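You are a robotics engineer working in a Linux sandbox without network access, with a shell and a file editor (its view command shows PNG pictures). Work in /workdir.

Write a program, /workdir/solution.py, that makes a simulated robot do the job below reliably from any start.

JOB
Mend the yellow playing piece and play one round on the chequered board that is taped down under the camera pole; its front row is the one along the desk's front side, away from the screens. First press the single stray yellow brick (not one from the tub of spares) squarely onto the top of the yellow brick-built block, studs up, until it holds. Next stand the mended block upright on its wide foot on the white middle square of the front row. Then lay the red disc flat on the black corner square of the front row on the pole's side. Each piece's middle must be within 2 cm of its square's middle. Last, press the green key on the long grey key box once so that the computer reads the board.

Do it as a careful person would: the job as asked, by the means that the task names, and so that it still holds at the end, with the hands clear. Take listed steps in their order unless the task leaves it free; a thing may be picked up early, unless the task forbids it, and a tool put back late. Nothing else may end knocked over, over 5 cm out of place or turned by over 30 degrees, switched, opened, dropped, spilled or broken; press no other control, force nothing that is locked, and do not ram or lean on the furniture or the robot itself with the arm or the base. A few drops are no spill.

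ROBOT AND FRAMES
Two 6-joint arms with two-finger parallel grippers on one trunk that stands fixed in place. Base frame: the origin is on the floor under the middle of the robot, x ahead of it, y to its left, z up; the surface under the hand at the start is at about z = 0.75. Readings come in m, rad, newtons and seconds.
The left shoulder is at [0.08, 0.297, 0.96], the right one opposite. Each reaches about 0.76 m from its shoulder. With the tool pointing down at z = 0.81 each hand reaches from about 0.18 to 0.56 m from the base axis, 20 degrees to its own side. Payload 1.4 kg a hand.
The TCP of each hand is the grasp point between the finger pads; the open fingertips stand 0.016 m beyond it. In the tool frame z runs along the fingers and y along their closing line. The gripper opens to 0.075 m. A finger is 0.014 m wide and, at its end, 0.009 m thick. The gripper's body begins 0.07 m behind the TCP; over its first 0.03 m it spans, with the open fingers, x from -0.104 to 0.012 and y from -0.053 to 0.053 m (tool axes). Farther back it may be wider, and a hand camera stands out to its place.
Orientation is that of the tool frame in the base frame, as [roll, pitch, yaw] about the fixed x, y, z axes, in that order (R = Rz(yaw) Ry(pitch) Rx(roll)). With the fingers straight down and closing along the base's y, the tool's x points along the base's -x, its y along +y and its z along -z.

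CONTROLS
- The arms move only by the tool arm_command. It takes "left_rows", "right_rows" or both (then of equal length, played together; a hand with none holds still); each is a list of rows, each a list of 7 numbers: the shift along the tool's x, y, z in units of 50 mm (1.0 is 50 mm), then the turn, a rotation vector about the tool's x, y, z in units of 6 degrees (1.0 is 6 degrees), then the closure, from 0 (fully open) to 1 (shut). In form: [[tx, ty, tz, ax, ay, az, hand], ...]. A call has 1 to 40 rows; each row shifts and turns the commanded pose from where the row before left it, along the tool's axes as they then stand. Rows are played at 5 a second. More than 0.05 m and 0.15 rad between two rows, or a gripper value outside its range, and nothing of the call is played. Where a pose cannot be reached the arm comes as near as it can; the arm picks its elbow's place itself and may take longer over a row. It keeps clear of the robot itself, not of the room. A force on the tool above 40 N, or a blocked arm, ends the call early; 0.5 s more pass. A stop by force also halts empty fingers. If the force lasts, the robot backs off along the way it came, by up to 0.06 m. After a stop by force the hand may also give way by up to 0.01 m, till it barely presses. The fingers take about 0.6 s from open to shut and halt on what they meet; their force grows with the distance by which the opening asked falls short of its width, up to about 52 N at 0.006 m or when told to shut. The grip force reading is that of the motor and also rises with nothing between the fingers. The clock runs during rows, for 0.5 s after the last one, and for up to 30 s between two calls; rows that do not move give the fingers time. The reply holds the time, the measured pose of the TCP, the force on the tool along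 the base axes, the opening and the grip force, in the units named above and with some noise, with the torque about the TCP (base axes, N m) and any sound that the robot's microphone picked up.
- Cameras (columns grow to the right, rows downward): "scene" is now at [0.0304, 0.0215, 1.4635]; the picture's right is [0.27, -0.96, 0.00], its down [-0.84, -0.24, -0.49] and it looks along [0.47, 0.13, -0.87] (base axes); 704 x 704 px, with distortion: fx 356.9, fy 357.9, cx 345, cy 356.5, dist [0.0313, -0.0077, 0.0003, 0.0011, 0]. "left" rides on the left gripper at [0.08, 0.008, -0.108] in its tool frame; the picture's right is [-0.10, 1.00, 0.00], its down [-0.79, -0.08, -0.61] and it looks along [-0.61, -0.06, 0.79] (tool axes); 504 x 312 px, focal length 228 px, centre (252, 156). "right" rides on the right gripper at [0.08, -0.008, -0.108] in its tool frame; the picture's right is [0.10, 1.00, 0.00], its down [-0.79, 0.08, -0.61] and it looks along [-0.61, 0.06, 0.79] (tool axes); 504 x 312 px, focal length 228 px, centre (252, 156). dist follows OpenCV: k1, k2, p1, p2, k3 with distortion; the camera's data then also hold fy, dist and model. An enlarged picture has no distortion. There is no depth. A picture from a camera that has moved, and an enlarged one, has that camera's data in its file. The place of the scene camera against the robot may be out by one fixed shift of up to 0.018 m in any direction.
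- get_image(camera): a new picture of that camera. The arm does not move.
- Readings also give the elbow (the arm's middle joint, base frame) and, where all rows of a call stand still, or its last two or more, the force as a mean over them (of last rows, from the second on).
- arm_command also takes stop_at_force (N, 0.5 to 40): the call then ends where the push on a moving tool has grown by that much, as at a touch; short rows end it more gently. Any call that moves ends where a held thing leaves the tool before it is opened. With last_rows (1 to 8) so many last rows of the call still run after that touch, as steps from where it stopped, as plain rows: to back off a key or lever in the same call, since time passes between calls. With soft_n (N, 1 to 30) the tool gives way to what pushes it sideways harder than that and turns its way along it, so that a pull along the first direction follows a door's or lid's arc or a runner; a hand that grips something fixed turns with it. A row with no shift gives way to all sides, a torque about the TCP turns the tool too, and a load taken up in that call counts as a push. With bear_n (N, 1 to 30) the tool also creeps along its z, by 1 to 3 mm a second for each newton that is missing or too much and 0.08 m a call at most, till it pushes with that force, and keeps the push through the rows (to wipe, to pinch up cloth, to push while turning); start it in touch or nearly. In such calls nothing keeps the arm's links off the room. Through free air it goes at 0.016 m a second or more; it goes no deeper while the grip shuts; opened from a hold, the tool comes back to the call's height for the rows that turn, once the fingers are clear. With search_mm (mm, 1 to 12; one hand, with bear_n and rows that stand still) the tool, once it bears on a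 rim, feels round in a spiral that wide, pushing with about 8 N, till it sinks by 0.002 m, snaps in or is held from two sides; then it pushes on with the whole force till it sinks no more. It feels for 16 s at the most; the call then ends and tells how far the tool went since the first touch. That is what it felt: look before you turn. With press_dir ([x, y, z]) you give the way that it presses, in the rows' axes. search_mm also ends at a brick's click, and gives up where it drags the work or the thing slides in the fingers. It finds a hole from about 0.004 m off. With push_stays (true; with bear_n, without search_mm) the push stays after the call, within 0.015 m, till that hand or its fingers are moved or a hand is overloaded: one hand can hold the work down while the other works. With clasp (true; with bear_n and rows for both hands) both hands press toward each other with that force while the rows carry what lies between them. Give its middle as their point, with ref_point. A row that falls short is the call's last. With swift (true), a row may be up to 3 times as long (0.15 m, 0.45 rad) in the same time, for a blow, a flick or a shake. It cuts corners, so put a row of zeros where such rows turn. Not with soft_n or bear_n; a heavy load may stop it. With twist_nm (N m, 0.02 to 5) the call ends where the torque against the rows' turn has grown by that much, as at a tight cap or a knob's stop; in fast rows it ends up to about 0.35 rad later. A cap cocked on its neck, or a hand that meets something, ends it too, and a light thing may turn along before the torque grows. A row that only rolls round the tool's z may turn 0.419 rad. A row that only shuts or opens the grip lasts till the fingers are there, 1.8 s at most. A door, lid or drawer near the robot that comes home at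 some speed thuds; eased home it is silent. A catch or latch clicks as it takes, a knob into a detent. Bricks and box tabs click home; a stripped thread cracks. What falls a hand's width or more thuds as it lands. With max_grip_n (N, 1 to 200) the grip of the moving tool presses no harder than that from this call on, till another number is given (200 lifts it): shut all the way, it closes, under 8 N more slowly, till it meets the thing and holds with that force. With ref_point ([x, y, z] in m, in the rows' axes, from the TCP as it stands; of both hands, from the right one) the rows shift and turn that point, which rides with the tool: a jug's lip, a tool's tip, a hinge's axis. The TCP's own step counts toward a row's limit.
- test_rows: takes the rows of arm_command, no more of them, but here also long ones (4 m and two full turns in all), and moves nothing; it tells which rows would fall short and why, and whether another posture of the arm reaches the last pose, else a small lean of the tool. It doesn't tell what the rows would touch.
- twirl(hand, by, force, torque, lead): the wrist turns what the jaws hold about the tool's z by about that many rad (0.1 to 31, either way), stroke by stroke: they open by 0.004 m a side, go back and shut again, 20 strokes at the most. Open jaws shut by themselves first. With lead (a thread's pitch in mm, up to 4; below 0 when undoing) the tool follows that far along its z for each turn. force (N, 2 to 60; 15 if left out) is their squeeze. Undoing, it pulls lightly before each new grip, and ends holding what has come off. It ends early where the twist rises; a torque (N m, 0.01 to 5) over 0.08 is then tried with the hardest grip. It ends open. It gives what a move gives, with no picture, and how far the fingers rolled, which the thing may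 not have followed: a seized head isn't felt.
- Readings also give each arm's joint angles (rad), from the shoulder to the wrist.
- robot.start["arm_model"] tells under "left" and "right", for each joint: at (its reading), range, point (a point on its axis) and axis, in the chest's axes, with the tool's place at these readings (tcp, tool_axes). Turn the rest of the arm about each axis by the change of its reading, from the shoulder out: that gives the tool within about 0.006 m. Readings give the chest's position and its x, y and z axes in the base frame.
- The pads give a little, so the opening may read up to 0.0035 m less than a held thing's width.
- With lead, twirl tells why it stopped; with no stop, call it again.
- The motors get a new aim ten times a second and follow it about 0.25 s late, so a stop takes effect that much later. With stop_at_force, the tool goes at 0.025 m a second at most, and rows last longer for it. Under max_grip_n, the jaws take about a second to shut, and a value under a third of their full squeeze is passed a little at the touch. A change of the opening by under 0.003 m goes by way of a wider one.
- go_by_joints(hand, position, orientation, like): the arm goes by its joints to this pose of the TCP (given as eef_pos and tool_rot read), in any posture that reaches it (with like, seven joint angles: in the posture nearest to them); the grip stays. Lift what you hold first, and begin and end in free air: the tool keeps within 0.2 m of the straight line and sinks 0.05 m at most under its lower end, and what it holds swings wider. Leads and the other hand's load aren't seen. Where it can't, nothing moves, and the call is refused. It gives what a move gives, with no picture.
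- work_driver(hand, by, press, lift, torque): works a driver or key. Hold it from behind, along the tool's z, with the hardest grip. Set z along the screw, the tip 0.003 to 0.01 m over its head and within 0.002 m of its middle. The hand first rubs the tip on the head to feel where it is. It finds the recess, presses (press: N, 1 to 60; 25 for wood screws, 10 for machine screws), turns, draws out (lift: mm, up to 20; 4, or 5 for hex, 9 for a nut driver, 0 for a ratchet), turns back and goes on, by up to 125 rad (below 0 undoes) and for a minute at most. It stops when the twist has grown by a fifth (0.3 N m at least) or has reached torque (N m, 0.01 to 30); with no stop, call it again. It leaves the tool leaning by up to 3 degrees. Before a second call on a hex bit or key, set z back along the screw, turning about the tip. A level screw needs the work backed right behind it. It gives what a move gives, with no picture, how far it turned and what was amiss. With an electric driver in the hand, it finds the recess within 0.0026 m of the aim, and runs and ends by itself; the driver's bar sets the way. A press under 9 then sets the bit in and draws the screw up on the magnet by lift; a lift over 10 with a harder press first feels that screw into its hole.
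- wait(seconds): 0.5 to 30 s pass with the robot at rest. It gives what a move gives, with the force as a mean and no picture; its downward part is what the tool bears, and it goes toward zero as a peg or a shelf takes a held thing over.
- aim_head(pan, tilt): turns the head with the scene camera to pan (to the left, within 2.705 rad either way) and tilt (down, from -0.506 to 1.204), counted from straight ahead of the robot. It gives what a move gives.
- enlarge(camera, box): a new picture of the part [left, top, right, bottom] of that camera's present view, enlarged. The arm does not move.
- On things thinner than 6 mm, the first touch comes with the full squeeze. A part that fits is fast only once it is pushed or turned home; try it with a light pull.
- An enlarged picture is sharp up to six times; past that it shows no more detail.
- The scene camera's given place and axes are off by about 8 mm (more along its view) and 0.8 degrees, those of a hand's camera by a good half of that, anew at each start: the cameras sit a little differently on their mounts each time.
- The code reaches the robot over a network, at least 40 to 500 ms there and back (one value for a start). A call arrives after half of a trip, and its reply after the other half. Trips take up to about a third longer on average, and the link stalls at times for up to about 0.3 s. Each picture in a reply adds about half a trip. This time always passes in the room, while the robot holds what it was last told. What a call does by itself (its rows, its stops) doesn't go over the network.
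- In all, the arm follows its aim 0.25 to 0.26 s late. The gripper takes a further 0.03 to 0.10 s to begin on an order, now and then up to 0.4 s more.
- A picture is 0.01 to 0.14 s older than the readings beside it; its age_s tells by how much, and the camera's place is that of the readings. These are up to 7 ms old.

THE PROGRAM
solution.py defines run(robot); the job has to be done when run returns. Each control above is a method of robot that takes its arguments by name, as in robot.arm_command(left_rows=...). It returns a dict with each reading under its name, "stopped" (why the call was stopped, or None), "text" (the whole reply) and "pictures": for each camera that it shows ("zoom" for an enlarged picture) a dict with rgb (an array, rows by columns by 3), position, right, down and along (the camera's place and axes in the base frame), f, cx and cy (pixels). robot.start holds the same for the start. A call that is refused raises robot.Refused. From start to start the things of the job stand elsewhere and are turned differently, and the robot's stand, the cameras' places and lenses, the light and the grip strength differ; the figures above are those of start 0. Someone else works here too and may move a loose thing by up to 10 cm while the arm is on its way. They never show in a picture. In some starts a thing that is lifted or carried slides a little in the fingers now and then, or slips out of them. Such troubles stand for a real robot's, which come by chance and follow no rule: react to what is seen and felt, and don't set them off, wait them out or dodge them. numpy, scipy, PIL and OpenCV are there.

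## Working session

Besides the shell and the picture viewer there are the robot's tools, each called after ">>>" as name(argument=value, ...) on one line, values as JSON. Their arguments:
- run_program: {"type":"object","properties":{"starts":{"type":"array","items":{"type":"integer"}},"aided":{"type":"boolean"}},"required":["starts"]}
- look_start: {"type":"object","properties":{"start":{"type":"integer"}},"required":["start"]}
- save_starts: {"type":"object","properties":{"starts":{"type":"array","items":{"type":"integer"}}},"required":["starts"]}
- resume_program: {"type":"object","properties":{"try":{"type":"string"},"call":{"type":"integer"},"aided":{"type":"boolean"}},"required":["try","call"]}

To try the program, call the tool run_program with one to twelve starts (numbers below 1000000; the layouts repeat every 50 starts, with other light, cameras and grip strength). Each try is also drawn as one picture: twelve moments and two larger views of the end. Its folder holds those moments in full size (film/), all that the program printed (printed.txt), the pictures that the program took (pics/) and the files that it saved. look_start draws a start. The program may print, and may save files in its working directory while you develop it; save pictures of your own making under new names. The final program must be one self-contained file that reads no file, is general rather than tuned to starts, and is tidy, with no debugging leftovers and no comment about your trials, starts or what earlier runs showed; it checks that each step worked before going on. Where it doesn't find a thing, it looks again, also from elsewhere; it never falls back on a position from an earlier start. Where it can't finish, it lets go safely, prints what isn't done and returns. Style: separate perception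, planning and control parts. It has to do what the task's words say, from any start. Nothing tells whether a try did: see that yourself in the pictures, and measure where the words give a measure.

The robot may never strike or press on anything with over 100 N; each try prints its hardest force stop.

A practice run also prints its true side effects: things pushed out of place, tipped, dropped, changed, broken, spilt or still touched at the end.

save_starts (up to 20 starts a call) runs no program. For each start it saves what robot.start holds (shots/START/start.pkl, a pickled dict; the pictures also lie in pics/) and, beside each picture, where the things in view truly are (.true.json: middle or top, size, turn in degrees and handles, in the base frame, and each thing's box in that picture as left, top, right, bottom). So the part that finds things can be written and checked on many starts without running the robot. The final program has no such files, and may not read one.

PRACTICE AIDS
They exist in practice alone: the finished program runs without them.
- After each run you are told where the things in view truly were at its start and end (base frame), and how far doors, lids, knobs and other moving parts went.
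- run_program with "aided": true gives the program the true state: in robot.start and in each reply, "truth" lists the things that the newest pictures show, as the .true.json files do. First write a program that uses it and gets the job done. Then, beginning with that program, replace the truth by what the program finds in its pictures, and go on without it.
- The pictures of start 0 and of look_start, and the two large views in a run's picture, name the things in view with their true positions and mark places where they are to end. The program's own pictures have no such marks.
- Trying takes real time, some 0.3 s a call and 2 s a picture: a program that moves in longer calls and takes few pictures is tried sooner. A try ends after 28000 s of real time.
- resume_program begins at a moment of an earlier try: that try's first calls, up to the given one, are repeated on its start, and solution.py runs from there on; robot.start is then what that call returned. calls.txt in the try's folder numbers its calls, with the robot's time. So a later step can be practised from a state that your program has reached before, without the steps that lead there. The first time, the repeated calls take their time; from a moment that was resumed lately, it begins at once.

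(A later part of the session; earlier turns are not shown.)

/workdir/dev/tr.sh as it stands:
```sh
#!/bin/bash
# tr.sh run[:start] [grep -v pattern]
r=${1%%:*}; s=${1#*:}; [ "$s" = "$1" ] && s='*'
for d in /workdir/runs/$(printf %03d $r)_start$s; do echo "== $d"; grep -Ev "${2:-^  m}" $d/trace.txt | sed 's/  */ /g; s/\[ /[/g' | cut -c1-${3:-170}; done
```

```bash
cd /workdir; cat src/f_plan.py
```

```text
FINGERTIP = 16 * MM                            # beyond the TCP
HOUSING_RADIUS = 56 * MM                       # of the motors at the wrist, with a margin
FINGER_PLAY = 7 * MM                           # left open on each side of a piece
TIP_HEIGHTS = {BRICK: 4.5 * MM, BLOCK: 15 * MM, MENDED: 19 * MM, DISC: 0.0}
LEANS = np.arange(-10, 56, 5) * DEG
ROUGH_LEANS, ROUGH_SKEWS = np.arange(-30, 56, 10) * DEG, steps_within(14 * DEG, 14 * DEG)
AMPLE_SLACK, AMPLE_ROOM = 0.35, 14 * MM
EASY_SPOT = (0.32, 0.1)
FAIR_MERIT = 0.8                               # of a transfer that needs no piece to be moved aside first
RIGHTING_TURN = 75 * DEG                       # as far as the gripper can tip a piece; it falls the rest of the way
PLACING_TOLERANCE = 14 * MM

Obstacle = namedtuple("Obstacle", "pose size")
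Grasp = namedtuple("Grasp", "hold axis width cost")          # hold: the piece's pose in the tool frame
Transfer = namedtuple("Transfer", "merit piece side grasp goal")

ROBOT_FOOT = Obstacle(shift([0, 0, 0.75]), np.array([0.33, 1.0, 0.28]))      # the arms keep out of this box


def raised(tool, height):
    """A tool pose moved up. At the robot's foot, which overhangs the desk, it backs out along the fingers."""
    backs_out = tool[0, 3] < BLIND_STRIP + 10 * MM and tool[0, 2] < 0
    return shift(height * (tool[:3, 2] / tool[2, 2] if backs_out else Z)) @ tool


def gripper_points(opening):
    """Points on the outside of the fingers, the gripper's body and the hand camera, and on its line of sight."""
    finger = np.array([[5, 0, 15], [-5, 0, 15], [7, 9, 12], [-7, 9, 12], [8, 11, -5], [-22, 9, -5],
                       [8, 15, -22], [-38, 12, -22], [8, 20, -40], [-45, 20, -40]]) * MM + Y * opening / 2
    body = list(itertools.product(np.linspace(-104, 12, 6), np.linspace(-53, 53, 5), (-70, -100)))
    camera = CORNERS * [20, 28, 12] @ rotation(-Y * 38 * DEG).T + [87, 0, -117]
    sight = np.linspace([25, 0, -34], [80, 0, -108], 6)
    return np.r_[finger, finger * [1, -1, 1], np.r_[body, camera, sight] * MM]


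def piece_obstacles(piece, pose):
    boxes = piece.boxes or [(piece.middle, np.r_[2 * DISC_RADIUS, 2 * DISC_RADIUS, DISC_HEIGHT])]
    return [Obstacle(pose @ shift(middle + Z * MM), size + Z * 2 * MM) for middle, size in boxes]


def board_obstacles(board, pole):
    """The pole with its flange, and the screens behind the board."""
    return [Obstacle(board @ shift(pole), np.array([0.022, 0.022, 1.0])),
            Obstacle(board @ shift(pole), np.array([0.045, 0.045, 0.05])),
            Obstacle(board @ shift([0.21, 0, 0]), np.array([0.2, 0.8, 1.0]))]


def key_box_obstacle(keys):
    return Obstacle(keys @ shift([0.076, 0, -0.02]), np.array([0.2, 0.08, 0.04]))


def clearance(chain, tools, points, obstacles):
    """For each tool pose, the least distance of the tool's points and the wrist from the obstacles,
    and of the points behind the fingers from the desk."""
    placed = np.concatenate([apply(tools, points), chain.housings(tools)], -2)
    radii = np.r_[np.zeros(len(points)), HOUSING_RADIUS, HOUSING_RADIUS]
    room = placed[..., np.flatnonzero(points[:, 2] < -30 * MM), 2].min(-1) - BOARD_LEVEL
    for pose, size in obstacles:
        beyond = abs(apply(inverse(pose), placed)) - size / 2
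        distance = np.linalg.norm(np.maximum(beyond, 0), axis=-1) + np.minimum(beyond.max(-1), 0)
        room = np.minimum(room, (distance - radii).min(-1))
    return room


def comfort(chain, tools, opening, obstacles):
    """1 or more where the joints and the gripper have ample room, below 0 where they have none."""
    values = chain.slack(tools) / AMPLE_SLACK
    near = values > 0
    if near.any():
        room = clearance(chain, tools[near], gripper_points(opening), obstacles)
        values[near] = np.minimum(values[near], room / AMPLE_ROOM)
    return values


def grasps_of(piece, pose, rough):
    """The ways of pinching a resting piece, the tool leaning about its closing line.

    Rough ones lean far back or are a little askew, which is good enough for moving it aside.
    """
    corners = apply(pose, piece.corners)
    bottom, top = corners[:, 2].min(), corners[:, 2].max()
    tips = bottom + (TIP_HEIGHTS[piece] if is_upright(pose) else 2 * MM)
    pinch = apply(pose, Z * max(piece.height / 2, piece.height - BRICK_SIZE[2]))
    contact = FINGERTIP - min(top - tips, 20 * MM) / 2
    leans, skews = ROUGH_LEANS if rough else LEANS, ROUGH_SKEWS if rough and piece is not DISC else [0]
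    for (axis, width), flip, lean, skew in itertools.product(piece.widths, (-1, 1), leans, skews):
        line = pose[:3, :3] @ axis
        if abs(line[2]) < 0.35:
            tool = tool_pose(pinch, heading(line) + flip * np.pi / 2 + skew, lean) @ shift(-Z * contact)
            tool[2, 3] = tips + FINGERTIP * np.cos(lean) + 3 * MM * abs(np.sin(lean))
            yield Grasp(inverse(tool) @ pose, axis, width, 0.2 * abs(lean) + abs(skew))


def plan_transfer(chains, piece, pose, grasps, goals, costs, obstacles, goal_obstacles, tried):
    """The arm, the grasp and the goal with which a piece is moved most comfortably, or None.

    Of two that are about as good, it is the one less like the transfers that were tried before.
    """
    transfers = []
    for grasp in grasps:
        opening, to_tool = grasp.width + 2 * FINGER_PLAY, inverse(grasp.hold)
        for side, chain in chains.items():
            pick = comfort(chain, (pose @ to_tool)[None], opening, obstacles)[0]
            if pick > 0:
                place = comfort(chain, goals @ to_tool, opening - FINGER_PLAY, goal_obstacles)
                merits = np.minimum(np.minimum(pick, place), 1) + 0.1 * (np.tanh(pick) + np.tanh(place))
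                repeats = sum(old.side == side and old.grasp.hold[1, :3] @ grasp.hold[1, :3] > 0.8 for old in tried)
                merits = np.where(place > 0, merits - costs - grasp.cost - 0.1 * min(repeats, 3), -np.inf)
                if place.max() > 0:
                    transfers.append(Transfer(merits.max(), piece, side, grasp, goals[merits.argmax()]))
    return max(transfers, key=lambda transfer: transfer.merit, default=None)


def goals_on_block(block):
    """The brick's two poses on top of the block."""
    return np.array([block @ shift(Z * BLOCK.height) @ turn(Z * yaw) for yaw in (0, np.pi)]), 0.0


def goals_on_square(square, offsets):
    """Poses near a square's middle, and costs that grow with the distance from the first offset."""
    options = list(itertools.product(offsets, np.arange(0, 360, 15) * DEG))
    goals = np.array([square @ shift(offset) @ turn(Z * yaw) for offset, yaw in options])
    return goals, np.array([np.linalg.norm(offset - offsets[0]) / (80 * MM) for offset, _ in options])


def righted(pose):
    """A piece's attitude after it has been tipped towards upright."""
    axis = unit(np.cross(pose[:3, 2], Z)) if pose[2, 2] > -0.9 else pose[:3, 0]
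    return turn(axis * RIGHTING_TURN) @ frame(pose[:3, :3])


def goals_on_desk(piece, attitude, spots):
    """Poses on free spots, and costs that favour the spots easiest to work at."""
    options = list(itertools.product(spots, np.arange(0, 360, 30) * DEG))
    goals = np.array([piece.resting(turn(Z * yaw) @ attitude, spot) for spot, yaw in options])
    return goals, np.array([3 * level_distance(spot, EASY_SPOT) for spot, _ in options])


class Layout:
    """Where the things on the desk are, and the transfers that can be planned among them."""

    def __init__(self, chains):
        self.chains = chains
        self.board = self.pole = self.keys = None
        self.pieces, self.tried = {}, defaultdict(list)

    def after(self, transfer):
        """The layout that a transfer would leave."""
        layout = copy.copy(self)
        layout.pieces = {**self.pieces, transfer.piece: transfer.goal}
        return layout

    def obstacles(self, *left_out):
        fixed = [] if self.pole is None else board_obstacles(self.board, self.pole)
        if self.keys is not None and KEYS not in left_out:
            fixed.append(key_box_obstacle(self.keys))
        loose = [box for piece, pose in self.pieces.items() if piece not in left_out
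                 for box in piece_obstacles(piece, pose)]
        return [ROBOT_FOOT, *fixed, *loose]

    def square(self, piece):
        """The middle of the square in the front row on which a piece belongs."""
        column = np.sign(self.pole[1]) if piece is DISC else 0
        return self.board @ shift([-SQUARE[0], column * SQUARE[1], 0])

    def is_placed(self, piece):
        pose = self.pieces.get(piece)
        return (pose is not None and is_upright(pose) and
                level_distance(pose[:3, 3], self.square(piece)[:3, 3]) < PLACING_TOLERANCE)

    def free_spots(self, piece):
        """Spots in front of the board that are well away from the other pieces."""
        spots = apply(self.board, list(itertools.product(np.arange(-0.32, -0.17, 0.035), np.arange(-0.3, 0.16, 0.05),
                                                         [DESK_LEVEL - BOARD_LEVEL])))
        others = [pose[:3, 3] for other, pose in self.pieces.items() if other is not piece]
        return [spot for spot in spots if all(level_distance(spot, other) > 0.1 for other in others)]

    def transfer(self, piece, goals, costs, *landing_on, rough=False):
        pose = self.pieces[piece]
        return plan_transfer(self.chains, piece, pose, grasps_of(piece, pose, rough), goals, costs,
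                             self.obstacles(piece), self.obstacles(piece, *landing_on), self.tried[piece])

    def to_goal(self, piece):
        """The transfer of a piece to where it belongs: the brick on the block, the others on their squares."""
        if piece is BRICK:
            return self.transfer(BRICK, *goals_on_block(self.pieces[BLOCK]), BLOCK)
        apart = np.sign(self.pole[1]) * Y * (1 if piece is DISC else -1)
        offsets = np.array([3 * apart, 3 * apart - 6 * X, 6 * apart]) * MM
        return self.transfer(piece, *goals_on_square(self.square(piece), offsets))

    def to_free_spot(self, piece):
        """The transfer that moves a piece aside. One that has fallen over is tipped up on the way if it can be."""
        pose, spots = self.pieces[piece], self.free_spots(piece)
        attitudes = [frame(pose[:3, :3])] if is_upright(pose) else [righted(pose), frame(pose[:3, :3])]
        transfers = (self.transfer(piece, *goals_on_desk(piece, attitude, spots), rough=True) for attitude in attitudes)
        return next(filter(None, transfers), None)

    def next_transfer(self, piece):
        """The transfer of a piece to its goal, or one that has to prepare for it. Also tells whether it is the former."""
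        involved = (BLOCK, BRICK) if piece is BRICK else (piece,)
        for other in involved:
            if not is_upright(self.pieces[other]):
                return self.to_free_spot(other), False
        merit = lambda transfer: -1 if transfer is None else min(transfer.merit, 1)
        direct = self.to_goal(piece)
        if merit(direct) < FAIR_MERIT:
            moves = [move for move in map(self.to_free_spot, involved) if move is not None]
            prospects = [merit(self.after(move).to_goal(piece)) + 0.1 * merit(move) for move in moves]
            if moves and (direct is None or max(prospects) > merit(direct) + 0.3):
                return moves[np.argmax(prospects)], False
        return direct, True


def plan_key_press(chains, cap, obstacles):
    """The arm and the tool pose that put the shut fingertips on a key's cap."""
    options = list(itertools.product(np.arange(0, 360, 10) * DEG, LEANS[LEANS >= 0]))
    tools = np.array([tool_pose(cap, yaw, lean) @ shift([-3 * MM * bool(lean), 0, -FINGERTIP])
                      for yaw, lean in options])
    plans = []
    for side, chain in chains.items():
        values = comfort(chain, tools, 0, obstacles)
        merits = np.minimum(values, 1) + 0.1 * np.tanh(values) - 0.2 * np.array(options)[:, 1]
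        merits -= 0.05 * abs(chain.solve(tools)[:, -1])
        plans.append((merits.max(), side, tools[merits.argmax()]))
    return max(plans, key=lambda plan: plan[0])


def straight_way(start, goal, step):
    """Poses on the line to a goal, a row apart."""
    way = difference(goal, start)
    count = int(np.ceil(max(np.linalg.norm(way[:3]) / step, np.linalg.norm(way[3:]) / 0.1, 1)))
    return [displaced(start, way * (i + 1) / count) for i in range(count)]


def plan_route(chain, start, goal, points, obstacles):
    """Waypoints to a goal. They follow the joints, raised or drawn in as far as the obstacles ask."""
    shares = np.linspace(0, 1, int(abs(chain.solve(goal) - chain.solve(start)).max() / 0.06) + 3)
    direct = np.array([chain.forward(chain.solve(start) * (1 - s) + chain.solve(goal) * s)[0] for s in shares])
    direct[[0, -1]] = start, goal
    wanted = min(25 * MM, clearance(chain, direct[[0, -1]], points, obstacles).min() - 2 * MM)
    inward = unit((chain.turret - direct[:, :3, 3]) * [1, 1, 0]) * np.sqrt(np.sin(np.pi * shares).clip(0))[:, None]
    routes = []
    for lift, pull in sorted(itertools.product((0, 0.02, 0.05, 0.08), (0, 0.04, 0.08)), key=sum):
        route = direct.copy()
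        heights = np.maximum([start[2, 3], goal[2, 3]], min(start[2, 3], goal[2, 3]) + lift)
        route[:, 2, 3] = np.interp(shares, [0, 1], heights)
        route[:, :3, 3] += inward * pull
        routes.append((min(clearance(chain, route, points, obstacles).min(), wanted), [*route, goal]))
    return max(routes, key=lambda option: option[0])[1]
```

```bash
cd /workdir; cat src/g_arm.py
```

```text
# ======================================================================================
# Control
# ======================================================================================

FULL_OPENING = 75 * MM
ROW_SHIFT, ROW_TURN = 50 * MM, 6 * DEG
DEAD_BANDS = np.array([0.012, 0.02, 0.02, 0.016, 0.014, 0.016])      # rad that a command turns before its joint does


class Setback(Exception):
    """A step went wrong; after a fresh look it can be tried again."""


def required(value, complaint):
    if value is None:
        raise Setback(complaint)
    return value


class Link:
    """The robot together with its latest readings."""

    def __init__(self, robot):
        self.robot = robot
        self.readings = robot.start

    def act(self, control, **arguments):
        try:
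            self.readings = getattr(self.robot, control)(**arguments)
        except self.robot.Refused as refusal:
            raise Setback(f"{control} was refused: {refusal}") from refusal
        return self.readings

    def heard(self, sound):
        return sound in self.readings.get("heard", "")

    def picture(self, camera, box=None):
        if box is None:
            return self.robot.get_image(camera=camera)["pictures"][camera]
        return self.robot.enlarge(camera=camera, box=[float(edge) for edge in box])["pictures"]["zoom"]


class Camera:
    """A camera whose `pose` and `hidden` solids the subclass supplies."""

    def __init__(self, link, name):
        self.link, self.name = link, name
        self.lens = link.robot.start["pictures"][name]

    def look(self, point=None, span=None, hidden=()):
        """The whole view or, if asked, an enlarged one of so much around a point."""
        box = None
        if point is not None:
            whole = View(self.lens, self.pose)
            half = np.clip(span * whole.scale_at(point) / whole.size[1], 1 / 6, 1) * whole.size / 2
            middle = np.clip(whole.project(point) + 0.5, half, whole.size - half)
            box = np.clip([middle - half, middle + half], 0, whole.size).ravel()
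        return View(self.link.picture(self.name, box), self.pose, [*self.hidden, *hidden])


class HeadCamera(Camera):
    """The scene camera on the robot's head."""

    hidden, tilt_error = (), 0.0

    def __init__(self, link):
        super().__init__(link, "scene")
        self.correction = np.eye(4)

    @property
    def pose(self):
        return View.stated_pose(self.lens) @ self.correction

    def aim(self, pan, tilt):
        self.link.act("aim_head", pan=pan, tilt=tilt)
        self.lens = self.link.picture(self.name)

    def calibrate(self, board):
        """Corrects the camera's pose so that a board it has seen lies level and at its known height."""
        seen_from = self.pose
        fix = turned_about(np.eye(4), np.cross(board[:3, 2], Z), seen_from[:3, 3])
        fix = shift(seen_from[:3, 2] * (BOARD_LEVEL - (fix @ board)[2, 3]) / seen_from[2, 2]) @ fix
        self.correction = self.correction @ inverse(seen_from) @ fix @ seen_from
        return fix @ board


class HandCamera(Camera):
    """The camera on a gripper, its mount calibrated against the fingers."""

    tilt_error = 4 * DEG

    def __init__(self, arm):
        super().__init__(arm.link, arm.side)
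        self.arm = arm
        self.mount = calibrate_mount(self.lens, arm.pose, arm.opening)

    @property
    def pose(self):
        return self.arm.pose @ self.mount

    @property
    def hidden(self):
        return gripper_solids(self.arm.pose, self.arm.opening)


class Arm:
    """One arm with its gripper and hand camera."""

    def __init__(self, link, side):
        self.link, self.side = link, side
        self.chain = Chain(link.robot.start, side)
        self.command, self.closure = self.pose, 0.0
        self.camera = HandCamera(self)
        self.run_lag, self.free_force = None, 0.0

    def _reading(self, name):
        return np.array(self.link.readings[f"{self.side}_{name}"], float)

    @property
    def pose(self):
        return frame(Rotation.from_euler("xyz", self._reading("tool_rot")).as_matrix(), self._reading("eef_pos"))

    @property
    def opening(self):
        return float(self._reading("opening"))

    @property
    def jacobian(self):
        return self.chain.forward(self._reading("joint angles")[MOVING_JOINTS])[1]

    @property
    def lag(self):
        """The step from the tool to its command."""
        return difference(self.command, self.pose)

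    @property
    def force(self):
        """The upward force on the tool, with the joints' friction in it."""
        averaged = f"{self.side}_mean force" in self.link.readings
        return self._reading("mean force" if averaged else "wrist_force")[2]

    def follow(self, poses, opening=None, **options):
        """Plays one row to each pose."""
        if opening is not None:
            self.closure = float(np.clip(1 - opening / FULL_OPENING, 0, 1))
        for first in range(0, len(poses), 40):
            way = [self.command, *poses[first:first + 40]]
            steps = [inverse(a) @ b for a, b in zip(way, way[1:])]
            rows = [np.r_[step[:3, 3] / ROW_SHIFT, rotvec(step[:3, :3]) / ROW_TURN, self.closure].tolist()
                    for step in steps]
            reply = self.link.act("arm_command", **{f"{self.side}_rows": rows}, **options)
            self.command = way[-1]
            if reply["stopped"] or "out of reach" in reply["text"]:
                self.command, self.run_lag = self.pose, None
                raise Setback(reply["stopped"] or f"the {self.side} arm cannot go there")

    def move(self, *goals, step=25 * MM, **options):
        """Goes in straight lines from goal to goal and comes to rest."""
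        poses = [self.command]
        for goal in goals:
            poses += straight_way(poses[-1], goal, step)
        self.follow(poses[1:] + poses[-1:] * 2, **options)

    def travel(self, goal, obstacles, load=np.zeros((0, 3)), **options):
        """Goes to a goal, keeping the gripper and the corners of its load clear of the obstacles."""
        points, self.run_lag = np.r_[gripper_points(self.opening), load], None
        self.move(*plan_route(self.chain, self.command, goal, points, obstacles), step=35 * MM, **options)

    def rise(self, height, step=10 * MM):
        """Goes up from where the tool is, past the joints' friction."""
        self.move(raised(self.pose, height + 5 * MM), step=step)

    def sink(self, depth, step=5 * MM):
        self.move(shift(-Z * depth) @ self.command, step=step)

    def set_opening(self, opening, **options):
        self.follow([self.command] * 2, opening=opening, **options)

    def let_go(self):
        """Opens the fingers a little if they are shut on something."""
        if self.closure == 1 and self.opening > 2 * MM:
            self.set_opening(self.opening + FINGER_PLAY + 2 * MM)

    def run_in(self, goal, tolerance=2 * MM, tries=2):
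        """Comes to rest on a goal, every joint arriving from the same side as in a move straight down.
        The joints' friction then leaves a steady lag, which the command makes up for."""
        gain = 0.55
        if self.run_lag is None:
            self.move(displaced(shift(Z * 4 * MM) @ goal, self.lag), step=15 * MM)
            self.run_lag, gain = self.lag, 1.0
        rates = np.linalg.solve(self.jacobian, np.r_[-Z, 0, 0, 0])
        sides = np.where(abs(rates) > 0.3, np.sign(rates), 1)
        retreat = -self.jacobian @ (rates * 6 * MM + sides * DEAD_BANDS)
        retreat[2] = max(retreat[2], 10 * MM)
        for _ in range(tries):
            aim = displaced(goal, self.run_lag)
            self.move(*(displaced(aim, retreat * share) for share in (1, 1, 0.6, 0.3, 0.1, 0)))
            self.run_lag, gain = self.run_lag + gain * (self.lag - self.run_lag), 0.55
            miss = difference(goal, self.pose)
            if np.hypot(*miss[:2]) < tolerance and abs(miss[2]) < 2 * MM and np.linalg.norm(miss[3:]) < 1 * DEG:
                break
        self.free_force = self.force

    def touch_down(self, gap, limit=16 * MM):
        """After a run-in, sinks by the gap and then by small steps until something holds the tool up.
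        It then takes back the part of the command that only presses."""
        self.sink(gap, step=3 * MM)
        for _ in np.arange(0, limit, 2 * MM):
            excess = self.run_lag[2] - self.lag[2]
            if excess > 2.5 * MM:
                return self.sink(-excess)
            self.sink(2 * MM)
        raise Setback("the hand met nothing on its way down")

    def press(self, force):
        """Pushes straight down until a force is reached or a snap is heard.
        The joints' springs are stretched no other way."""
        for _ in range(4):
            missing = force - (self.force - self.free_force)
            if missing < 1:
                break
            torques = self.jacobian.T @ np.r_[-Z * missing, 0, 0, 0]
            self.move(displaced(self.command, self.jacobian @ (torques / JOINT_STIFFNESS)), step=10 * MM)
            if self.link.heard("snap"):
                break

    def tap(self, gap):
        """After a run-in, sinks by the gap and then by small steps until a key clicks. Returns whether one did."""
        for depth in [gap] + [2 * MM] * 8:
            self.sink(depth, step=3 * MM)
            if self.link.heard("click"):
                return True
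        return False
```

```bash
cd /workdir; cat src/h_job.py
```

```text
LOOK_HEIGHT, CARRY_HEIGHT = 60 * MM, 35 * MM
FIRM_GRIP, GENTLE_GRIP = 200, 20                               # N
BRICK_FORCES = (14, 16, 17, 17, 17, 17)                        # N; bricks come apart under much more
KEY_FORCE = 5                                                  # N


class Carrier:
    """Picks up one piece with one arm, carries it and sets it down."""

    def __init__(self, arm, piece, grasp):
        self.arm, self.piece, self.grasp = arm, piece, grasp
        self.refuge = None                     # while the piece is held: where to set it down after a setback

    @property
    def pose(self):
        """The pose of the piece in the fingers."""
        return self.arm.pose @ self.grasp.hold

    @property
    def holding(self):
        return self.refuge is not None and self.arm.opening > self.grasp.width - 5 * MM

    def tool_for(self, pose):
        return pose @ inverse(self.grasp.hold)

    def sight(self, pose, obstacles):
        """Brings the open fingers over the piece and returns its pose as the hand camera sees it."""
        arm, piece = self.arm, self.piece
        height = LOOK_HEIGHT - TIP_HEIGHTS[piece] * is_upright(pose)
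        tool = raised(self.tool_for(pose), height)
        if not shows_tilt(piece, pose, (tool @ arm.camera.mount)[:3, 3]):
            tool = tool @ shift(Y * 90 * MM * np.sign(tool[:3, 1] @ (arm.chain.turret - tool[:3, 3])))
        arm.travel(tool, obstacles, opening=self.grasp.width + 2 * FINGER_PLAY)
        pose = required(sight_piece(arm.camera, piece, pose), f"the {piece.name} is not where it was")
        arm.move(raised(self.tool_for(pose), height))
        return pose

    def track(self, pose):
        return required(track_piece(self.arm.camera, self.piece, pose), f"the {self.piece.name} is not where it was")

    def straddle(self, pose):
        """Lowers the open fingers on either side of the piece, watching it. Returns its pose."""
        arm, piece = self.arm, self.piece
        up = piece.settled(pose, np.zeros(3))[2, :3]
        depth = ((piece.corners - apply(inverse(self.grasp.hold), Z * FINGERTIP)) @ up).max()
        for _ in range(3):
            arm.run_in(self.tool_for(pose @ shift(up * (depth + 7 * MM))), 1.5 * MM)
            pose = self.track(pose)
            offset = (inverse(pose) @ self.pose)[:3, 3]
            miss = np.linalg.norm(np.cross(offset, up))
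            if miss < 2.5 * MM:
                break
        if miss > FINGER_PLAY - 2 * MM:
            raise Setback(f"the fingers do not come over the {piece.name}")
        arm.sink(offset @ up)
        pose = self.track(pose)
        arm.sink(max((inverse(pose) @ self.pose)[:3, 3] @ up, 0))
        return pose

    def pick_up(self, pose, obstacles, refuge=None):
        pose = self.straddle(self.sight(pose, obstacles))
        self.arm.set_opening(0, max_grip_n=FIRM_GRIP if self.piece is BRICK else GENTLE_GRIP)
        if abs(self.arm.opening - self.grasp.width) > 5 * MM:
            raise Setback(f"the fingers missed the {self.piece.name}")
        self.refuge = pose if refuge is None else refuge
        self.arm.rise(CARRY_HEIGHT)
        self.check_hold()

    def check_hold(self):
        """Measures anew how the piece sits in the fingers, where it may have slid."""
        if not self.holding:
            raise Setback(f"the {self.piece.name} slipped out of the fingers")
        hold = gauge_hold(self.arm.camera, self.arm.pose, self.piece, self.grasp)
        self.grasp = self.grasp._replace(hold=required(hold, f"the {self.piece.name} is askew in the fingers"))

    def carry_over(self, goal, obstacles, height=CARRY_HEIGHT):
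        self.arm.travel(shift(Z * height) @ self.tool_for(goal), obstacles, apply(self.grasp.hold, self.piece.corners))
        self.check_hold()

    def set_down(self, goal, doubt=0.0):
        """Sets the piece down at a goal whose height may be off by `doubt`."""
        self.arm.run_in(self.tool_for(shift(Z * (6 * MM + doubt)) @ goal))
        self.arm.touch_down(self.pose[2, 3] - goal[2, 3] - doubt, 16 * MM + 2 * doubt)
        self.release()

    def release(self):
        self.refuge = None
        self.arm.let_go()
        self.arm.rise(LOOK_HEIGHT)

    def give_up(self, obstacles):
        """Sets a piece that is still held down on its refuge."""
        self.arm.rise(20 * MM)
        if self.holding:
            self.arm.travel(raised(self.tool_for(self.refuge), 45 * MM), obstacles,
                            apply(self.grasp.hold, self.piece.corners))
            self.set_down(self.refuge, 20 * MM)
        else:
            self.release()


class Mender:
    """Sets the held brick on the block's studs and presses it home."""

    HOVER, TOLERANCE = 4.5 * MM, 0.8 * MM
    SIGHT_BIAS = 1.6 * MM                      # by which a block that the brick half hides is seen too high

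    def __init__(self, carrier, block, seat):
        self.carrier, self.arm, self.block, self.seat = carrier, carrier.arm, block, seat
        self.correction = np.zeros(6)

    @property
    def gap(self):
        """The height of the brick over its seat."""
        return (inverse(self.block @ self.seat) @ self.carrier.pose)[2, 3]

    def over_seat(self, height):
        return self.carrier.tool_for(self.block @ self.seat @ displaced(shift(Z * height), self.correction))

    def track_block(self, height=0.0):
        """Finds the block anew, up to about so much higher than it was."""
        seen = track_piece(self.arm.camera, BLOCK, shift(Z * height) @ self.block, BRICK.placed(self.carrier.pose),
                           8 * MM + height)
        sight = apply(required(seen, "the block is not where it was"), Z * BLOCK.height) - self.arm.camera.pose[:3, 3]
        self.block = shift(sight * self.SIGHT_BIAS / max(-sight[2], 0.4 * np.linalg.norm(sight))) @ seen

    def approach(self, obstacles):
        """Carries the brick to just beyond the block, where it hides less of it, and then over it."""
        beyond = -unit(self.over_seat(0)[:3, 0] * [1, 1, 0]) * 10 * MM
        self.carrier.carry_over(shift(beyond) @ self.block @ self.seat, obstacles, 25 * MM)
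        seen = sight_piece(self.arm.camera, BLOCK, self.block, BRICK.placed(self.carrier.pose))
        self.block = required(seen, "the block is not where it was")
        self.arm.run_in(self.over_seat(12 * MM))
        self.carrier.check_hold()
        self.track_block()

    def seat_brick(self):
        """Lowers the brick onto the block, again and again, until it lands squarely on the studs."""
        for attempt in range(10):
            self.arm.run_in(self.over_seat(self.HOVER), 0.7 * MM, 3)
            self.track_block()
            if level_distance(self.over_seat(self.gap)[:3, 3], self.arm.pose[:3, 3]) > 1.2 * MM:
                continue
            self.arm.sink(self.gap + 2 * MM, step=2 * MM)
            seen = gauge_seat(self.arm.camera, self.carrier.pose, self.block, self.seat)
            self.block, offset = required(seen, "the block is not in sight")
            limits = np.array([3 * MM, 3 * MM, 0, 0, 0, 2 * DEG])
            self.correction -= 0.4 * np.clip(offset, -limits, limits)
            slack = 1 + attempt / 15
            if np.hypot(*offset[:2]) < slack * self.TOLERANCE and abs(offset[5]) < slack * 1.5 * DEG:
                return
            self.arm.rise(8 * MM, step=5 * MM)
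            self.carrier.check_hold()
            self.track_block()
        raise Setback("the brick does not sit on the studs")

    def press_home(self):
        """Presses, then lifts the brick a little and looks whether the block comes along."""
        for force in BRICK_FORCES:
            self.seat_brick()
            seated, standing = self.arm.command, self.block
            self.arm.press(force)
            self.arm.move(seated, step=10 * MM)
            self.arm.rise(13 * MM, step=5 * MM)
            self.carrier.check_hold()
            self.track_block(6 * MM)
            if self.gap < 3.5 * MM:
                return self.carrier.set_down(standing @ self.seat)
        raise Setback("the brick does not hold")


VIEWPOINTS = [(0.0, 1.0, 0.38), (0.5, 0.95, 0.38), (-0.5, 0.95, 0.38), (0.0, 1.2, 0.25)]   # pan, tilt, hands' y
STRIP_VIEWPOINTS = [("left", 0.2), ("left", 0.04), ("right", -0.2), ("right", -0.04)]      # arm, hand's y
MOST_STEPS = 16


class Job:
    """Looks at the desk, does the first step that is still open, and looks again."""

    def __init__(self, robot):
        self.link = Link(robot)
        self.head = HeadCamera(self.link)
        self.arms = {side: Arm(self.link, side) for side in ("left", "right")}
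        self.layout = Layout({side: arm.chain for side, arm in self.arms.items()})
        self.carrier = None
        self.brick_holds = self.key_pressed = False

    def park(self, aside=VIEWPOINTS[0][2], leaving=None):
        """Takes the hands up and out of the head camera's way."""
        for arm in self.arms.values():
            y = np.sign(arm.chain.turret[1]) * aside
            goal = tool_pose([0.26, y, 0.97], np.arctan2(y - arm.chain.turret[1], 0.2))
            if arm.side != leaving and np.linalg.norm(difference(goal, arm.command)) > 0.01:
                arm.travel(goal, self.layout.obstacles())

    def head_views(self, viewpoints=VIEWPOINTS):
        for pan, tilt, aside in viewpoints:
            self.park(aside)
            self.head.aim(pan, tilt)
            yield self.head

    def strip_views(self):
        """Has the hand cameras look along the robot's foot."""
        for side, y in STRIP_VIEWPOINTS:
            self.park(leaving=side)
            self.arms[side].travel(tool_pose([0.26, y, 0.88], -np.sign(y) * np.pi / 2), self.layout.obstacles(),
                                   opening=FULL_OPENING)
            yield self.arms[side].camera

    def search(self, find, complaint):
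        """What `find` gives from the first of the head's viewpoints at which it gives anything."""
        finds = (find(camera) for camera in self.head_views())
        return required(next((found for found in finds if found is not None), None), complaint)

    def survey(self):
        """Finds the board, its front row, the pole and the green key."""
        layout = self.layout
        board = self.head.calibrate(self.search(find_taped_board, "the taped board was not found"))
        layout.keys = self.search(find_green_key, "the green key was not found")
        layout.board = facing_front(board, layout.keys)
        layout.pole = self.search(lambda camera: find_pole(camera.look(), layout.board), "the pole was not found")

    def inspect(self):
        """Finds the loose pieces as they lie now, from as many viewpoints as it takes."""
        found = {}
        for camera in itertools.chain(self.head_views(VIEWPOINTS[:1]), self.strip_views(),
                                      self.head_views(VIEWPOINTS[1:])):
            seen = find_pieces(camera, self.layout.board, in_plain_sight if camera is self.head else in_blind_strip)
            found = {**seen, **found}
            whole = [pieces for pieces in ((BRICK, BLOCK, DISC), (MENDED, DISC)) if found.keys() >= set(pieces)]
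            if whole:
                pieces = self.layout.pieces = {piece: found[piece] for piece in whole[0]}
                break
        else:
            raise Setback("not all of the pieces were found")
        self.brick_holds &= MENDED in pieces
        if MENDED in pieces and not self.brick_holds:
            block = pieces.pop(MENDED)
            pieces.update({BLOCK: block, BRICK: block @ shift(Z * BLOCK.height)})

    def work_on(self, piece):
        """Takes a piece to its goal or, where that needs preparing, moves a piece aside."""
        layout = self.layout
        transfer, final = layout.next_transfer(piece)
        required(transfer, f"the {piece.name} cannot be taken to its place")
        layout.tried[transfer.piece].append(transfer)
        self.park(leaving=transfer.side)
        self.carrier = Carrier(self.arms[transfer.side], transfer.piece, transfer.grasp)
        self.carrier.pick_up(layout.pieces[transfer.piece], layout.obstacles(), None if final else transfer.goal)
        if not final:
            self.carrier.carry_over(transfer.goal, layout.obstacles(transfer.piece))
            self.carrier.set_down(transfer.goal, 20 * MM)
        elif piece is BRICK:
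            self.mend(transfer.goal)
        else:
            self.place(transfer.goal)

    def mend(self, goal):
        block = self.layout.pieces[BLOCK]
        mender = Mender(self.carrier, block, inverse(block) @ goal)
        mender.approach(self.layout.obstacles(BRICK))
        mender.press_home()
        self.brick_holds = True

    def place(self, goal):
        """Sets the held piece on the board as the hand camera sees it."""
        carrier, piece, board = self.carrier, self.carrier.piece, self.layout.board
        on_board = inverse(board) @ goal
        others = [solid for other, pose in self.layout.pieces.items() if other is not piece
                  for solid in other.placed(pose)]
        carrier.carry_over(goal, self.layout.obstacles(piece))
        for spread in (15 * MM, 4 * MM):
            view = carrier.arm.camera.look(hidden=piece.placed(carrier.pose) + others)
            merit, board = fit_board(view, board, spread)
            if merit < BOARD_MERIT:
                raise Setback("the hand camera does not see the board")
            carrier.arm.move(carrier.tool_for(shift(Z * 25 * MM) @ board @ on_board))
        carrier.check_hold()
        carrier.set_down(board @ on_board)

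    def press_key(self):
        layout = self.layout
        layout.keys = keys = self.search(find_green_key, "the green key was not found")
        merit, side, tool = plan_key_press(layout.chains, apply(keys, Z * KEY_HEIGHT), layout.obstacles(KEYS))
        if merit < 0:
            raise Setback("the green key is out of reach")
        arm, on_keys = self.arms[side], inverse(keys) @ tool
        arm.travel(shift(Z * LOOK_HEIGHT) @ tool, layout.obstacles(), opening=0, max_grip_n=GENTLE_GRIP)
        for height in np.array([30, 10, 10, 10, 10]) * MM:
            keys = required(sight_keys(arm.camera, keys), "the green key is not where it was")
            offset = (inverse(keys) @ arm.pose - on_keys)[:3, 3]
            if np.hypot(*offset[:2]) < 3.5 * MM and offset[2] < 18 * MM:
                break
            arm.run_in(keys @ shift(Z * height) @ on_keys)
        else:
            raise Setback("the fingertips do not come over the green key")
        self.key_pressed = arm.tap(offset[2])
        if not self.key_pressed:
            raise Setback("the green key did not click")
        arm.press(KEY_FORCE)
        arm.rise(LOOK_HEIGHT + 20 * MM)

    def open_steps(self):
        """The steps that are not done, each with the call that does it."""
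        steps = [("press the brick onto the block", lambda: self.work_on(BRICK), self.brick_holds),
                 ("stand the block on its square", lambda: self.work_on(MENDED), self.layout.is_placed(MENDED)),
                 ("lay the disc on its square", lambda: self.work_on(DISC), self.layout.is_placed(DISC)),
                 ("press the green key", self.press_key, self.key_pressed)]
        return [(name, call) for name, call, done in steps if not done]

    def recover(self):
        """Sets down anything held and lifts the hands off the desk."""
        if self.carrier is not None and self.carrier.refuge is not None:
            self.carrier.give_up(self.layout.obstacles(self.carrier.piece))
        for arm in self.arms.values():
            arm.let_go()
            if arm.pose[2, 3] < DESK_LEVEL + 0.08:
                arm.rise(LOOK_HEIGHT)

    def advance(self):
        """Does the first step that is still open. Returns whether there is more to do."""
        self.recover()
        if self.layout.pole is None:
            self.survey()
        self.inspect()
        steps = self.open_steps()
        if not steps or self.key_pressed:
            return False
        steps[0][1]()
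        return True

    def withdraw(self):
        self.recover()
        self.park()


def persist(action, rounds):
    """Repeats an action, through setbacks, until it has no more to do or the rounds are used up."""
    for _ in range(rounds):
        try:
            if not action():
                return
        except Setback as setback:
            print(f"Setback: {setback}")


def run(robot):
    job = Job(robot)
    persist(job.advance, MOST_STEPS)
    persist(job.withdraw, 3)
    left = [name for name, _ in job.open_steps()]
    print("Not done: " + "; ".join(left) if left else "All steps are done.")
```

```bash
cd /workdir; cat dev/w.py; ls runs/027_start27 runs/027_start27/pics | head -30; cat runs/027_start27/printed.txt | tail -30
```

```text
# python3 w.py run[:start] sel cols scale [nofits] [fullsize]: montage of logged views with fits
import pickle,sys,glob; sys.path.insert(0,'/workdir/dev'); from mont import *
ims=[]
for spec in sys.argv[1].split('+'):
  for d in sorted(glob.glob("/workdir/runs/%03d_start%s"%(int(spec.split(":")[0]),(spec.split(":")+["*"])[1]))):
    P=[l for l in pickle.load(open(d+'/log.pkl','rb'))['log'] if l['kind']=='pic']
    sel=sys.argv[2].split(',') if len(sys.argv)>2 and sys.argv[2] else None
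    if sel: sel=[x for s in sel for x in ([str(i) for i in range(int(s.split('-')[0]),int(s.split('-')[1])+1)] if '-' in s else [s])]
    for k,l in enumerate(P):
      if sel is None or l['tag'] in sel or str(k) in sel:
        im=cv2.imdecode(l['view']['rgb'],1)
        if (len(sys.argv)<=5 or sys.argv[5]=='f') and l['fits']:
            f=max(l['fits'],key=lambda f:f[0])
            for u in f[3]: cv2.circle(im,tuple(np.round(np.clip(u,-999,999)*16).astype(int)),6 if im.shape[0]<400 else 20,(0,90,255),-1,cv2.LINE_AA,4)
        if im.shape[0]>312: im=cv2.resize(im,(312,312),interpolation=cv2.INTER_AREA) if len(sys.argv)<=6 else im
        cv2.putText(im,'s%s p%d %s %s'%(d.split('start')[1],k,l['tag'][:11],' '.join('%.2f'%f[0] for f in l['fits'])),(4,16),0,0.5,(0,255,255),1); ims.append(im)
mont(ims,int(sys.argv[3]) if len(sys.argv)>3 else 4,'/workdir/dev/m1.png',float(sys.argv[4]) if len(sys.argv)>4 else 0.8)
runs/027_start27:
calls.txt
film
film.png
log.pkl
pics
printed.txt
solution.py
trace.txt

runs/027_start27/pics:
000_left.json
000_left.png
000_right.json
000_right.png
000_scene.json
000_scene.png
006_scene.json
006_scene.png
007_scene.json
007_scene.png
008_zoom.json
008_zoom.png
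010_scene.json
010_scene.png
011_scene.json
011_scene.png
012_zoom.json
012_zoom.png
013_zoom.json
t97 press<press snap 
t338 set_opening<let_go pop 
t388 sink<tap click 
Not done: stand the block on its square
```

```bash
cd /workdir; python3 dev/w.py 27:27 65,66,67,68,70,73 3 1.0 n
```

```text
(no output)
```

View /workdir/dev/m1.png

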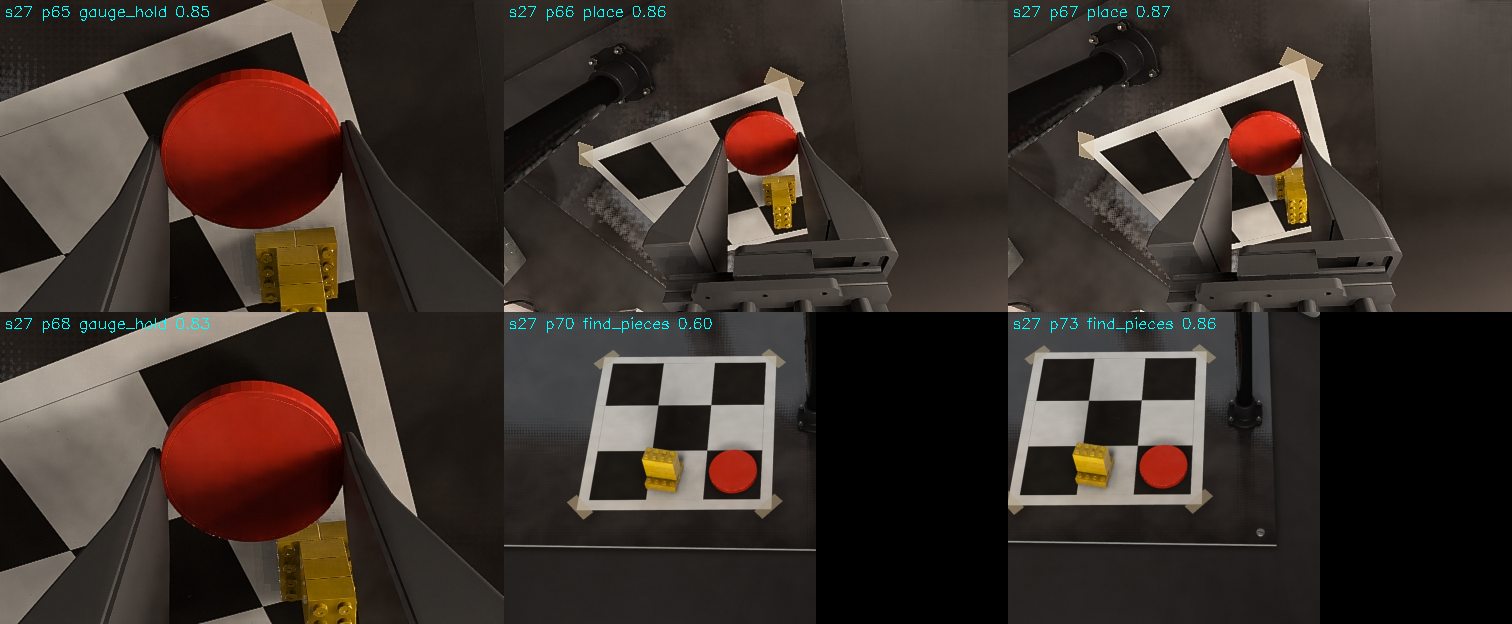

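```bash
cd /workdir; cat src/b_shapes.py; ls runs/027_start27/film runs/027_start51/film; dev/tr.sh 27:51 zzz 200 | grep -B14 -A3 pop
```

```text
# ======================================================================================
# Perception: what the things look like
# ======================================================================================

DESK_LEVEL = 0.75
BOARD_LEVEL = DESK_LEVEL + 3 * MM
KEY_BOX_LEVEL = DESK_LEVEL + 30 * MM

STUD_PITCH = 8 * MM
BRICK_SIZE = np.array([31.8, 15.8, 9.6]) * MM
DISC_RADIUS, DISC_HEIGHT = 24.5 * MM, 6 * MM
SQUARE = np.array([59, 58]) * MM               # in depth, along a row
PAPER = 1.5 * SQUARE + 11 * MM                 # half the board with its white margin
KEY_PITCH, KEY_RECESS, KEY_CAP, KEY_HEIGHT = 34 * MM, 25.5 * MM, 20.6 * MM, 5 * MM


def line_edge(a, b, spacing=0.9 * MM):
    """An edge is a stack of points, their tangents and the way they face (zero for any way)."""
    points = np.linspace(a, b, int(np.linalg.norm(np.subtract(b, a)) / spacing) + 2)[1:-1]
    return np.stack(np.broadcast_arrays(points, unit(np.subtract(b, a)), np.zeros(3)))


def ring_edge(middle, radius, count, facing):
    ring = circle(count)
    return np.stack(np.broadcast_arrays(middle + radius * ring, np.cross(ring, Z), facing))


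def box_edges(middle, size, spacing=0.9 * MM):
    corners = np.unique(middle + CORNERS * size / 2, axis=0)
    return [line_edge(a, b, spacing) for a, b in itertools.combinations(corners, 2) if np.count_nonzero(a != b) == 1]


class Shape:
    """A rigid thing as its edges and the boxes (middle, size) that can hide them."""

    def __init__(self, edges, boxes=(), middle=(0, 0, 0)):
        self.points, self.tangents, self.facing = np.concatenate(edges, 1)
        self.boxes, self.middle = boxes, np.array(middle, float)

    def visible_edges(self, pose, eye):
        """Points and tangents, in the shape's frame, of the edges that an eye can see."""
        sight = unit(apply(inverse(pose), eye) - self.points) + 1e-9
        seen = (dot(self.facing, sight) > 0.12) | ~self.facing.any(1)
        for middle, size in self.boxes:
            near = (middle - size / 2 + 1e-5 - self.points) / sight
            far = (middle + size / 2 - 1e-5 - self.points) / sight
            enters, leaves = np.minimum(near, far).max(1), np.maximum(near, far).min(1)
            seen &= ~((enters < leaves) & (leaves > 0))
        return self.points[seen], self.tangents[seen]


class Piece(Shape):
    """A loose thing. Its origin lies in the middle of its underside.

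    `solids` are the corners of its convex parts and `attitudes` the turns in which it can lie,
    upright first. `widths` pairs each axis along which it can be pinched with its width there.
    """

    def __init__(self, name, colour, height, edges, boxes, solids, widths, downs, symmetry):
        super().__init__(edges, boxes, Z * height / 2)
        self.name, self.colour, self.height = name, colour, height
        self.solids, self.corners = solids, np.concatenate(solids)
        self.span = np.linalg.norm(np.ptp(self.corners, axis=0))
        self.widths, self.symmetry = widths, symmetry
        self.attitudes = [np.eye(4)] + [turn(unit(np.cross(Z, down) + 1e-9 * X) * np.arccos(-unit(down)[2]))
                                        for down in downs]

    def placed(self, pose):
        return [apply(pose, solid) for solid in self.solids]

    def resting(self, attitude, spot):
        """The pose in which the piece lies on a spot, turned as the attitude is."""
        middle, lowest = apply(attitude, self.middle), apply(attitude, self.corners)[:, 2].min()
        return shift(spot - [middle[0], middle[1], lowest]) @ attitude

    def settled(self, pose, spot):
        """The resting pose on a spot that is nearest to a measured pose."""
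        mirrored = [attitude[2, :3] * [side, side, 1] for attitude in self.attitudes for side in (1, -1)]
        up = pose[:3, :3] @ max(mirrored, key=lambda axis: axis @ pose[2, :3])
        return self.resting(turn(np.cross(up, Z)) @ frame(pose[:3, :3]), spot)

    def resting_poses(self, spot):
        """Every way in which the piece can lie on a spot."""
        poses = []
        for attitude in self.attitudes:
            period = self.symmetry if abs(attitude[2, 2]) > 0.99 else 2 * np.pi
            poses += [self.resting(turn(Z * yaw) @ attitude, spot) for yaw in np.arange(0, period, 10 * DEG)]
        return poses


def is_upright(pose):
    return pose[2, 2] > np.cos(20 * DEG)


def brick_piece(name, storeys):
    """The single brick (no storeys), or a foot of two bricks with so many storeys on it."""
    height = (storeys + 1) * BRICK_SIZE[2]
    columns = STUD_PITCH * np.array([-1.5, -0.5, 0.5, 1.5])
    studs = [(x, y, height) for x in columns for y in columns[1:3]]
    seats = [(0, 0, level * BRICK_SIZE[2]) for level in range(bool(storeys), storeys + 1)]
    if storeys:
        seats += [(0, -STUD_PITCH, 0), (0, STUD_PITCH, 0)]
        studs += [(x, y, BRICK_SIZE[2]) for x in columns for y in columns[::3]]
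    boxes = [(seat + Z * BRICK_SIZE[2] / 2, BRICK_SIZE) for seat in seats]
    solids = [middle + CORNERS * size / 2 for middle, size in boxes]
    edges = [edge for box in boxes for edge in box_edges(*box)]
    for stud in np.array(studs):
        solids.append(np.r_[circle(8), circle(8) + Z * 0.75] * 2.4 * MM + stud)
        edges += [ring_edge(stud + Z * 1.8 * MM, 2.35 * MM, 16, Z), ring_edge(stud + Z * 1.8 * MM, 0.85 * MM, 8, Z),
                  ring_edge(stud, 2.4 * MM, 16, circle(16))]
    edges += [ring_edge(X * x * STUD_PITCH, 3.2 * MM, 20, -Z) for x in (-1, 0, 1) if not storeys]
    flank = Y * storeys * BRICK_SIZE[2] + Z * STUD_PITCH if storeys else Y
    return Piece(name, "yellow", height, edges, boxes, solids, widths=[(X, BRICK_SIZE[0]), (Y, BRICK_SIZE[1])],
                 downs=[flank, X, Z], symmetry=np.pi)


def disc_piece():
    rim = circle(32) * DISC_RADIUS
    edges = [ring_edge(Z * (DISC_HEIGHT - 0.3 * MM), DISC_RADIUS - 0.2 * MM, 120, Z),
             *(ring_edge(Z * z, DISC_RADIUS - 0.2 * MM, 90, circle(90)) for z in (0.3 * MM, DISC_HEIGHT - 0.3 * MM))]
    return Piece("disc", "red", DISC_HEIGHT, edges, [], [np.r_[rim, rim + Z * DISC_HEIGHT]],
                 widths=[(axis, 2 * DISC_RADIUS) for axis in circle(24)[:12]], downs=[], symmetry=1 * DEG)


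def board_shape():
    """The board; its origin lies in the middle square and x runs from the front row to the back."""
    edges = box_edges(np.zeros(3), np.r_[2 * PAPER, 0], 3 * MM)
    for row, column in ((0, 0), (-1, -1), (-1, 1), (1, -1), (1, 1)):
        edges += box_edges(np.r_[SQUARE * [row, column], 0], np.r_[SQUARE, 0], 2 * MM)
    return Shape(edges)


def key_shape():
    """Three keys in a row along x; the origin lies on the box's top, under the first."""
    edges, boxes = [], []
    for place in np.arange(3)[:, None] * X * KEY_PITCH:
        edges += box_edges(place, (X + Y) * KEY_RECESS)
        edges += box_edges(place + Z * (KEY_HEIGHT - 0.7 * MM), (X + Y) * KEY_CAP)
        boxes.append((place + Z * 2 * MM, (X + Y) * KEY_CAP + Z * 4 * MM))
    return Shape(edges, boxes)


BRICK, BLOCK, MENDED = brick_piece("brick", 0), brick_piece("block", 2), brick_piece("mended block", 3)
DISC, BOARD, KEYS = disc_piece(), board_shape(), key_shape()

FINGER_EDGES = np.array([                      # tool x, distance behind the pad, tool z
    [[6.1, 0.2, -2.4], [6.2, 3.3, -52.4]],
    [[5.2, 0.0, 14.5], [-3.8, 0.0, 14.6]],
    [[-8.5, -0.3, 11.1], [-37.7, 1.2, -21.6]],
    [[7.7, 2.2, 9.6], [7.9, 5.6, -10.3]],
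    [[8.1, 6.3, -15.3], [8.1, 16.7, -40.0]]]) * MM
FINGER_EDGE_POINTS = (20, 4, 14, 10, 14)


def gripper_solids(tool, opening):
    """The corners of the two fingers and of the body behind them, for masking what they hide."""
    finger = np.r_[FINGER_EDGES.reshape(-1, 3), [[-45 * MM, 18 * MM, -52 * MM]]] + Y * opening / 2
    body = (CORNERS * [55, 53, 20] + [-47, 0, -75]) * MM
    return [apply(tool, solid) for solid in (finger, finger * [1, -1, 1], body)]
runs/027_start27/film:
00_0s.png
01_19s.png
02_42s.png
03_65s.png
04_102s.png
05_143s.png
06_199s.png
07_258s.png
08_329s.png
09_351s.png
10_381s.png
11_406s.png

runs/027_start51/film:
00_0s.png
01_39s.png
02_144s.png
03_269s.png
04_414s.png
05_453s.png
06_536s.png
07_595s.png
08_618s.png
09_669s.png
10_685s.png
11_710s.png
 m183 l travel<carry_over t338 [476.1 98.7 808.4] F0.3 op48.1 
 p66 gauge_hold edges DISC 0.81 [476.1 98.2 792.6 -0.4 -1.1 -156.1]
gauge_hold [-0.5 0.1 -15.8 -0. 0.3 105.6]
 p67 place board BOARD 0.88 [538.4 162.2 755.3 0.7 1.2 0.4]
 m186 l place<work_on t341 [479.5 99.7 801.3] F0.4 op48.1 
 p68 place board BOARD 0.87 [538.6 161.4 755.2 0.7 1.1 0.3]
 m188 l place<work_on t344 [479.4 100.2 801.5] F0.5 op48.1 
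 p69 gauge_hold edges DISC 0.82 [479. 100.2 785.5 0.8 0.7 -170.3]
gauge_hold [-0.3 0.1 -16. -0. -0.2 105. ]
 m190 l run_in<set_down t346 [481.1 100.6 781.5] F1.1 op48.1 
 m191 l run_in<set_down t348 [485. 101.3 780.1] F1.4 op48.1 
 m192 l run_in<set_down t351 [479.5 101.4 776.9] F2.0 op48.1 
 m193 l sink<touch_down t352 [479.4 101.3 776.4] F4.0 op48.1 
 m194 l sink<touch_down t354 [479.2 101.3 776.7] F2.0 op48.1 
 m195 l set_opening<let_go t355 [480. 100.9 776.7] F2.1 op57.1 pop 
 m196 l rise<release t358 [477.5 105.1 834.6] F-2.6 op57.1 
 m197 l travel<park t365 [263. 381.6 969.6] F0.4 op57.1 
 p71 find_pieces BRICK NONE ['0.65', '0.63', '0.54', '0.60']
```

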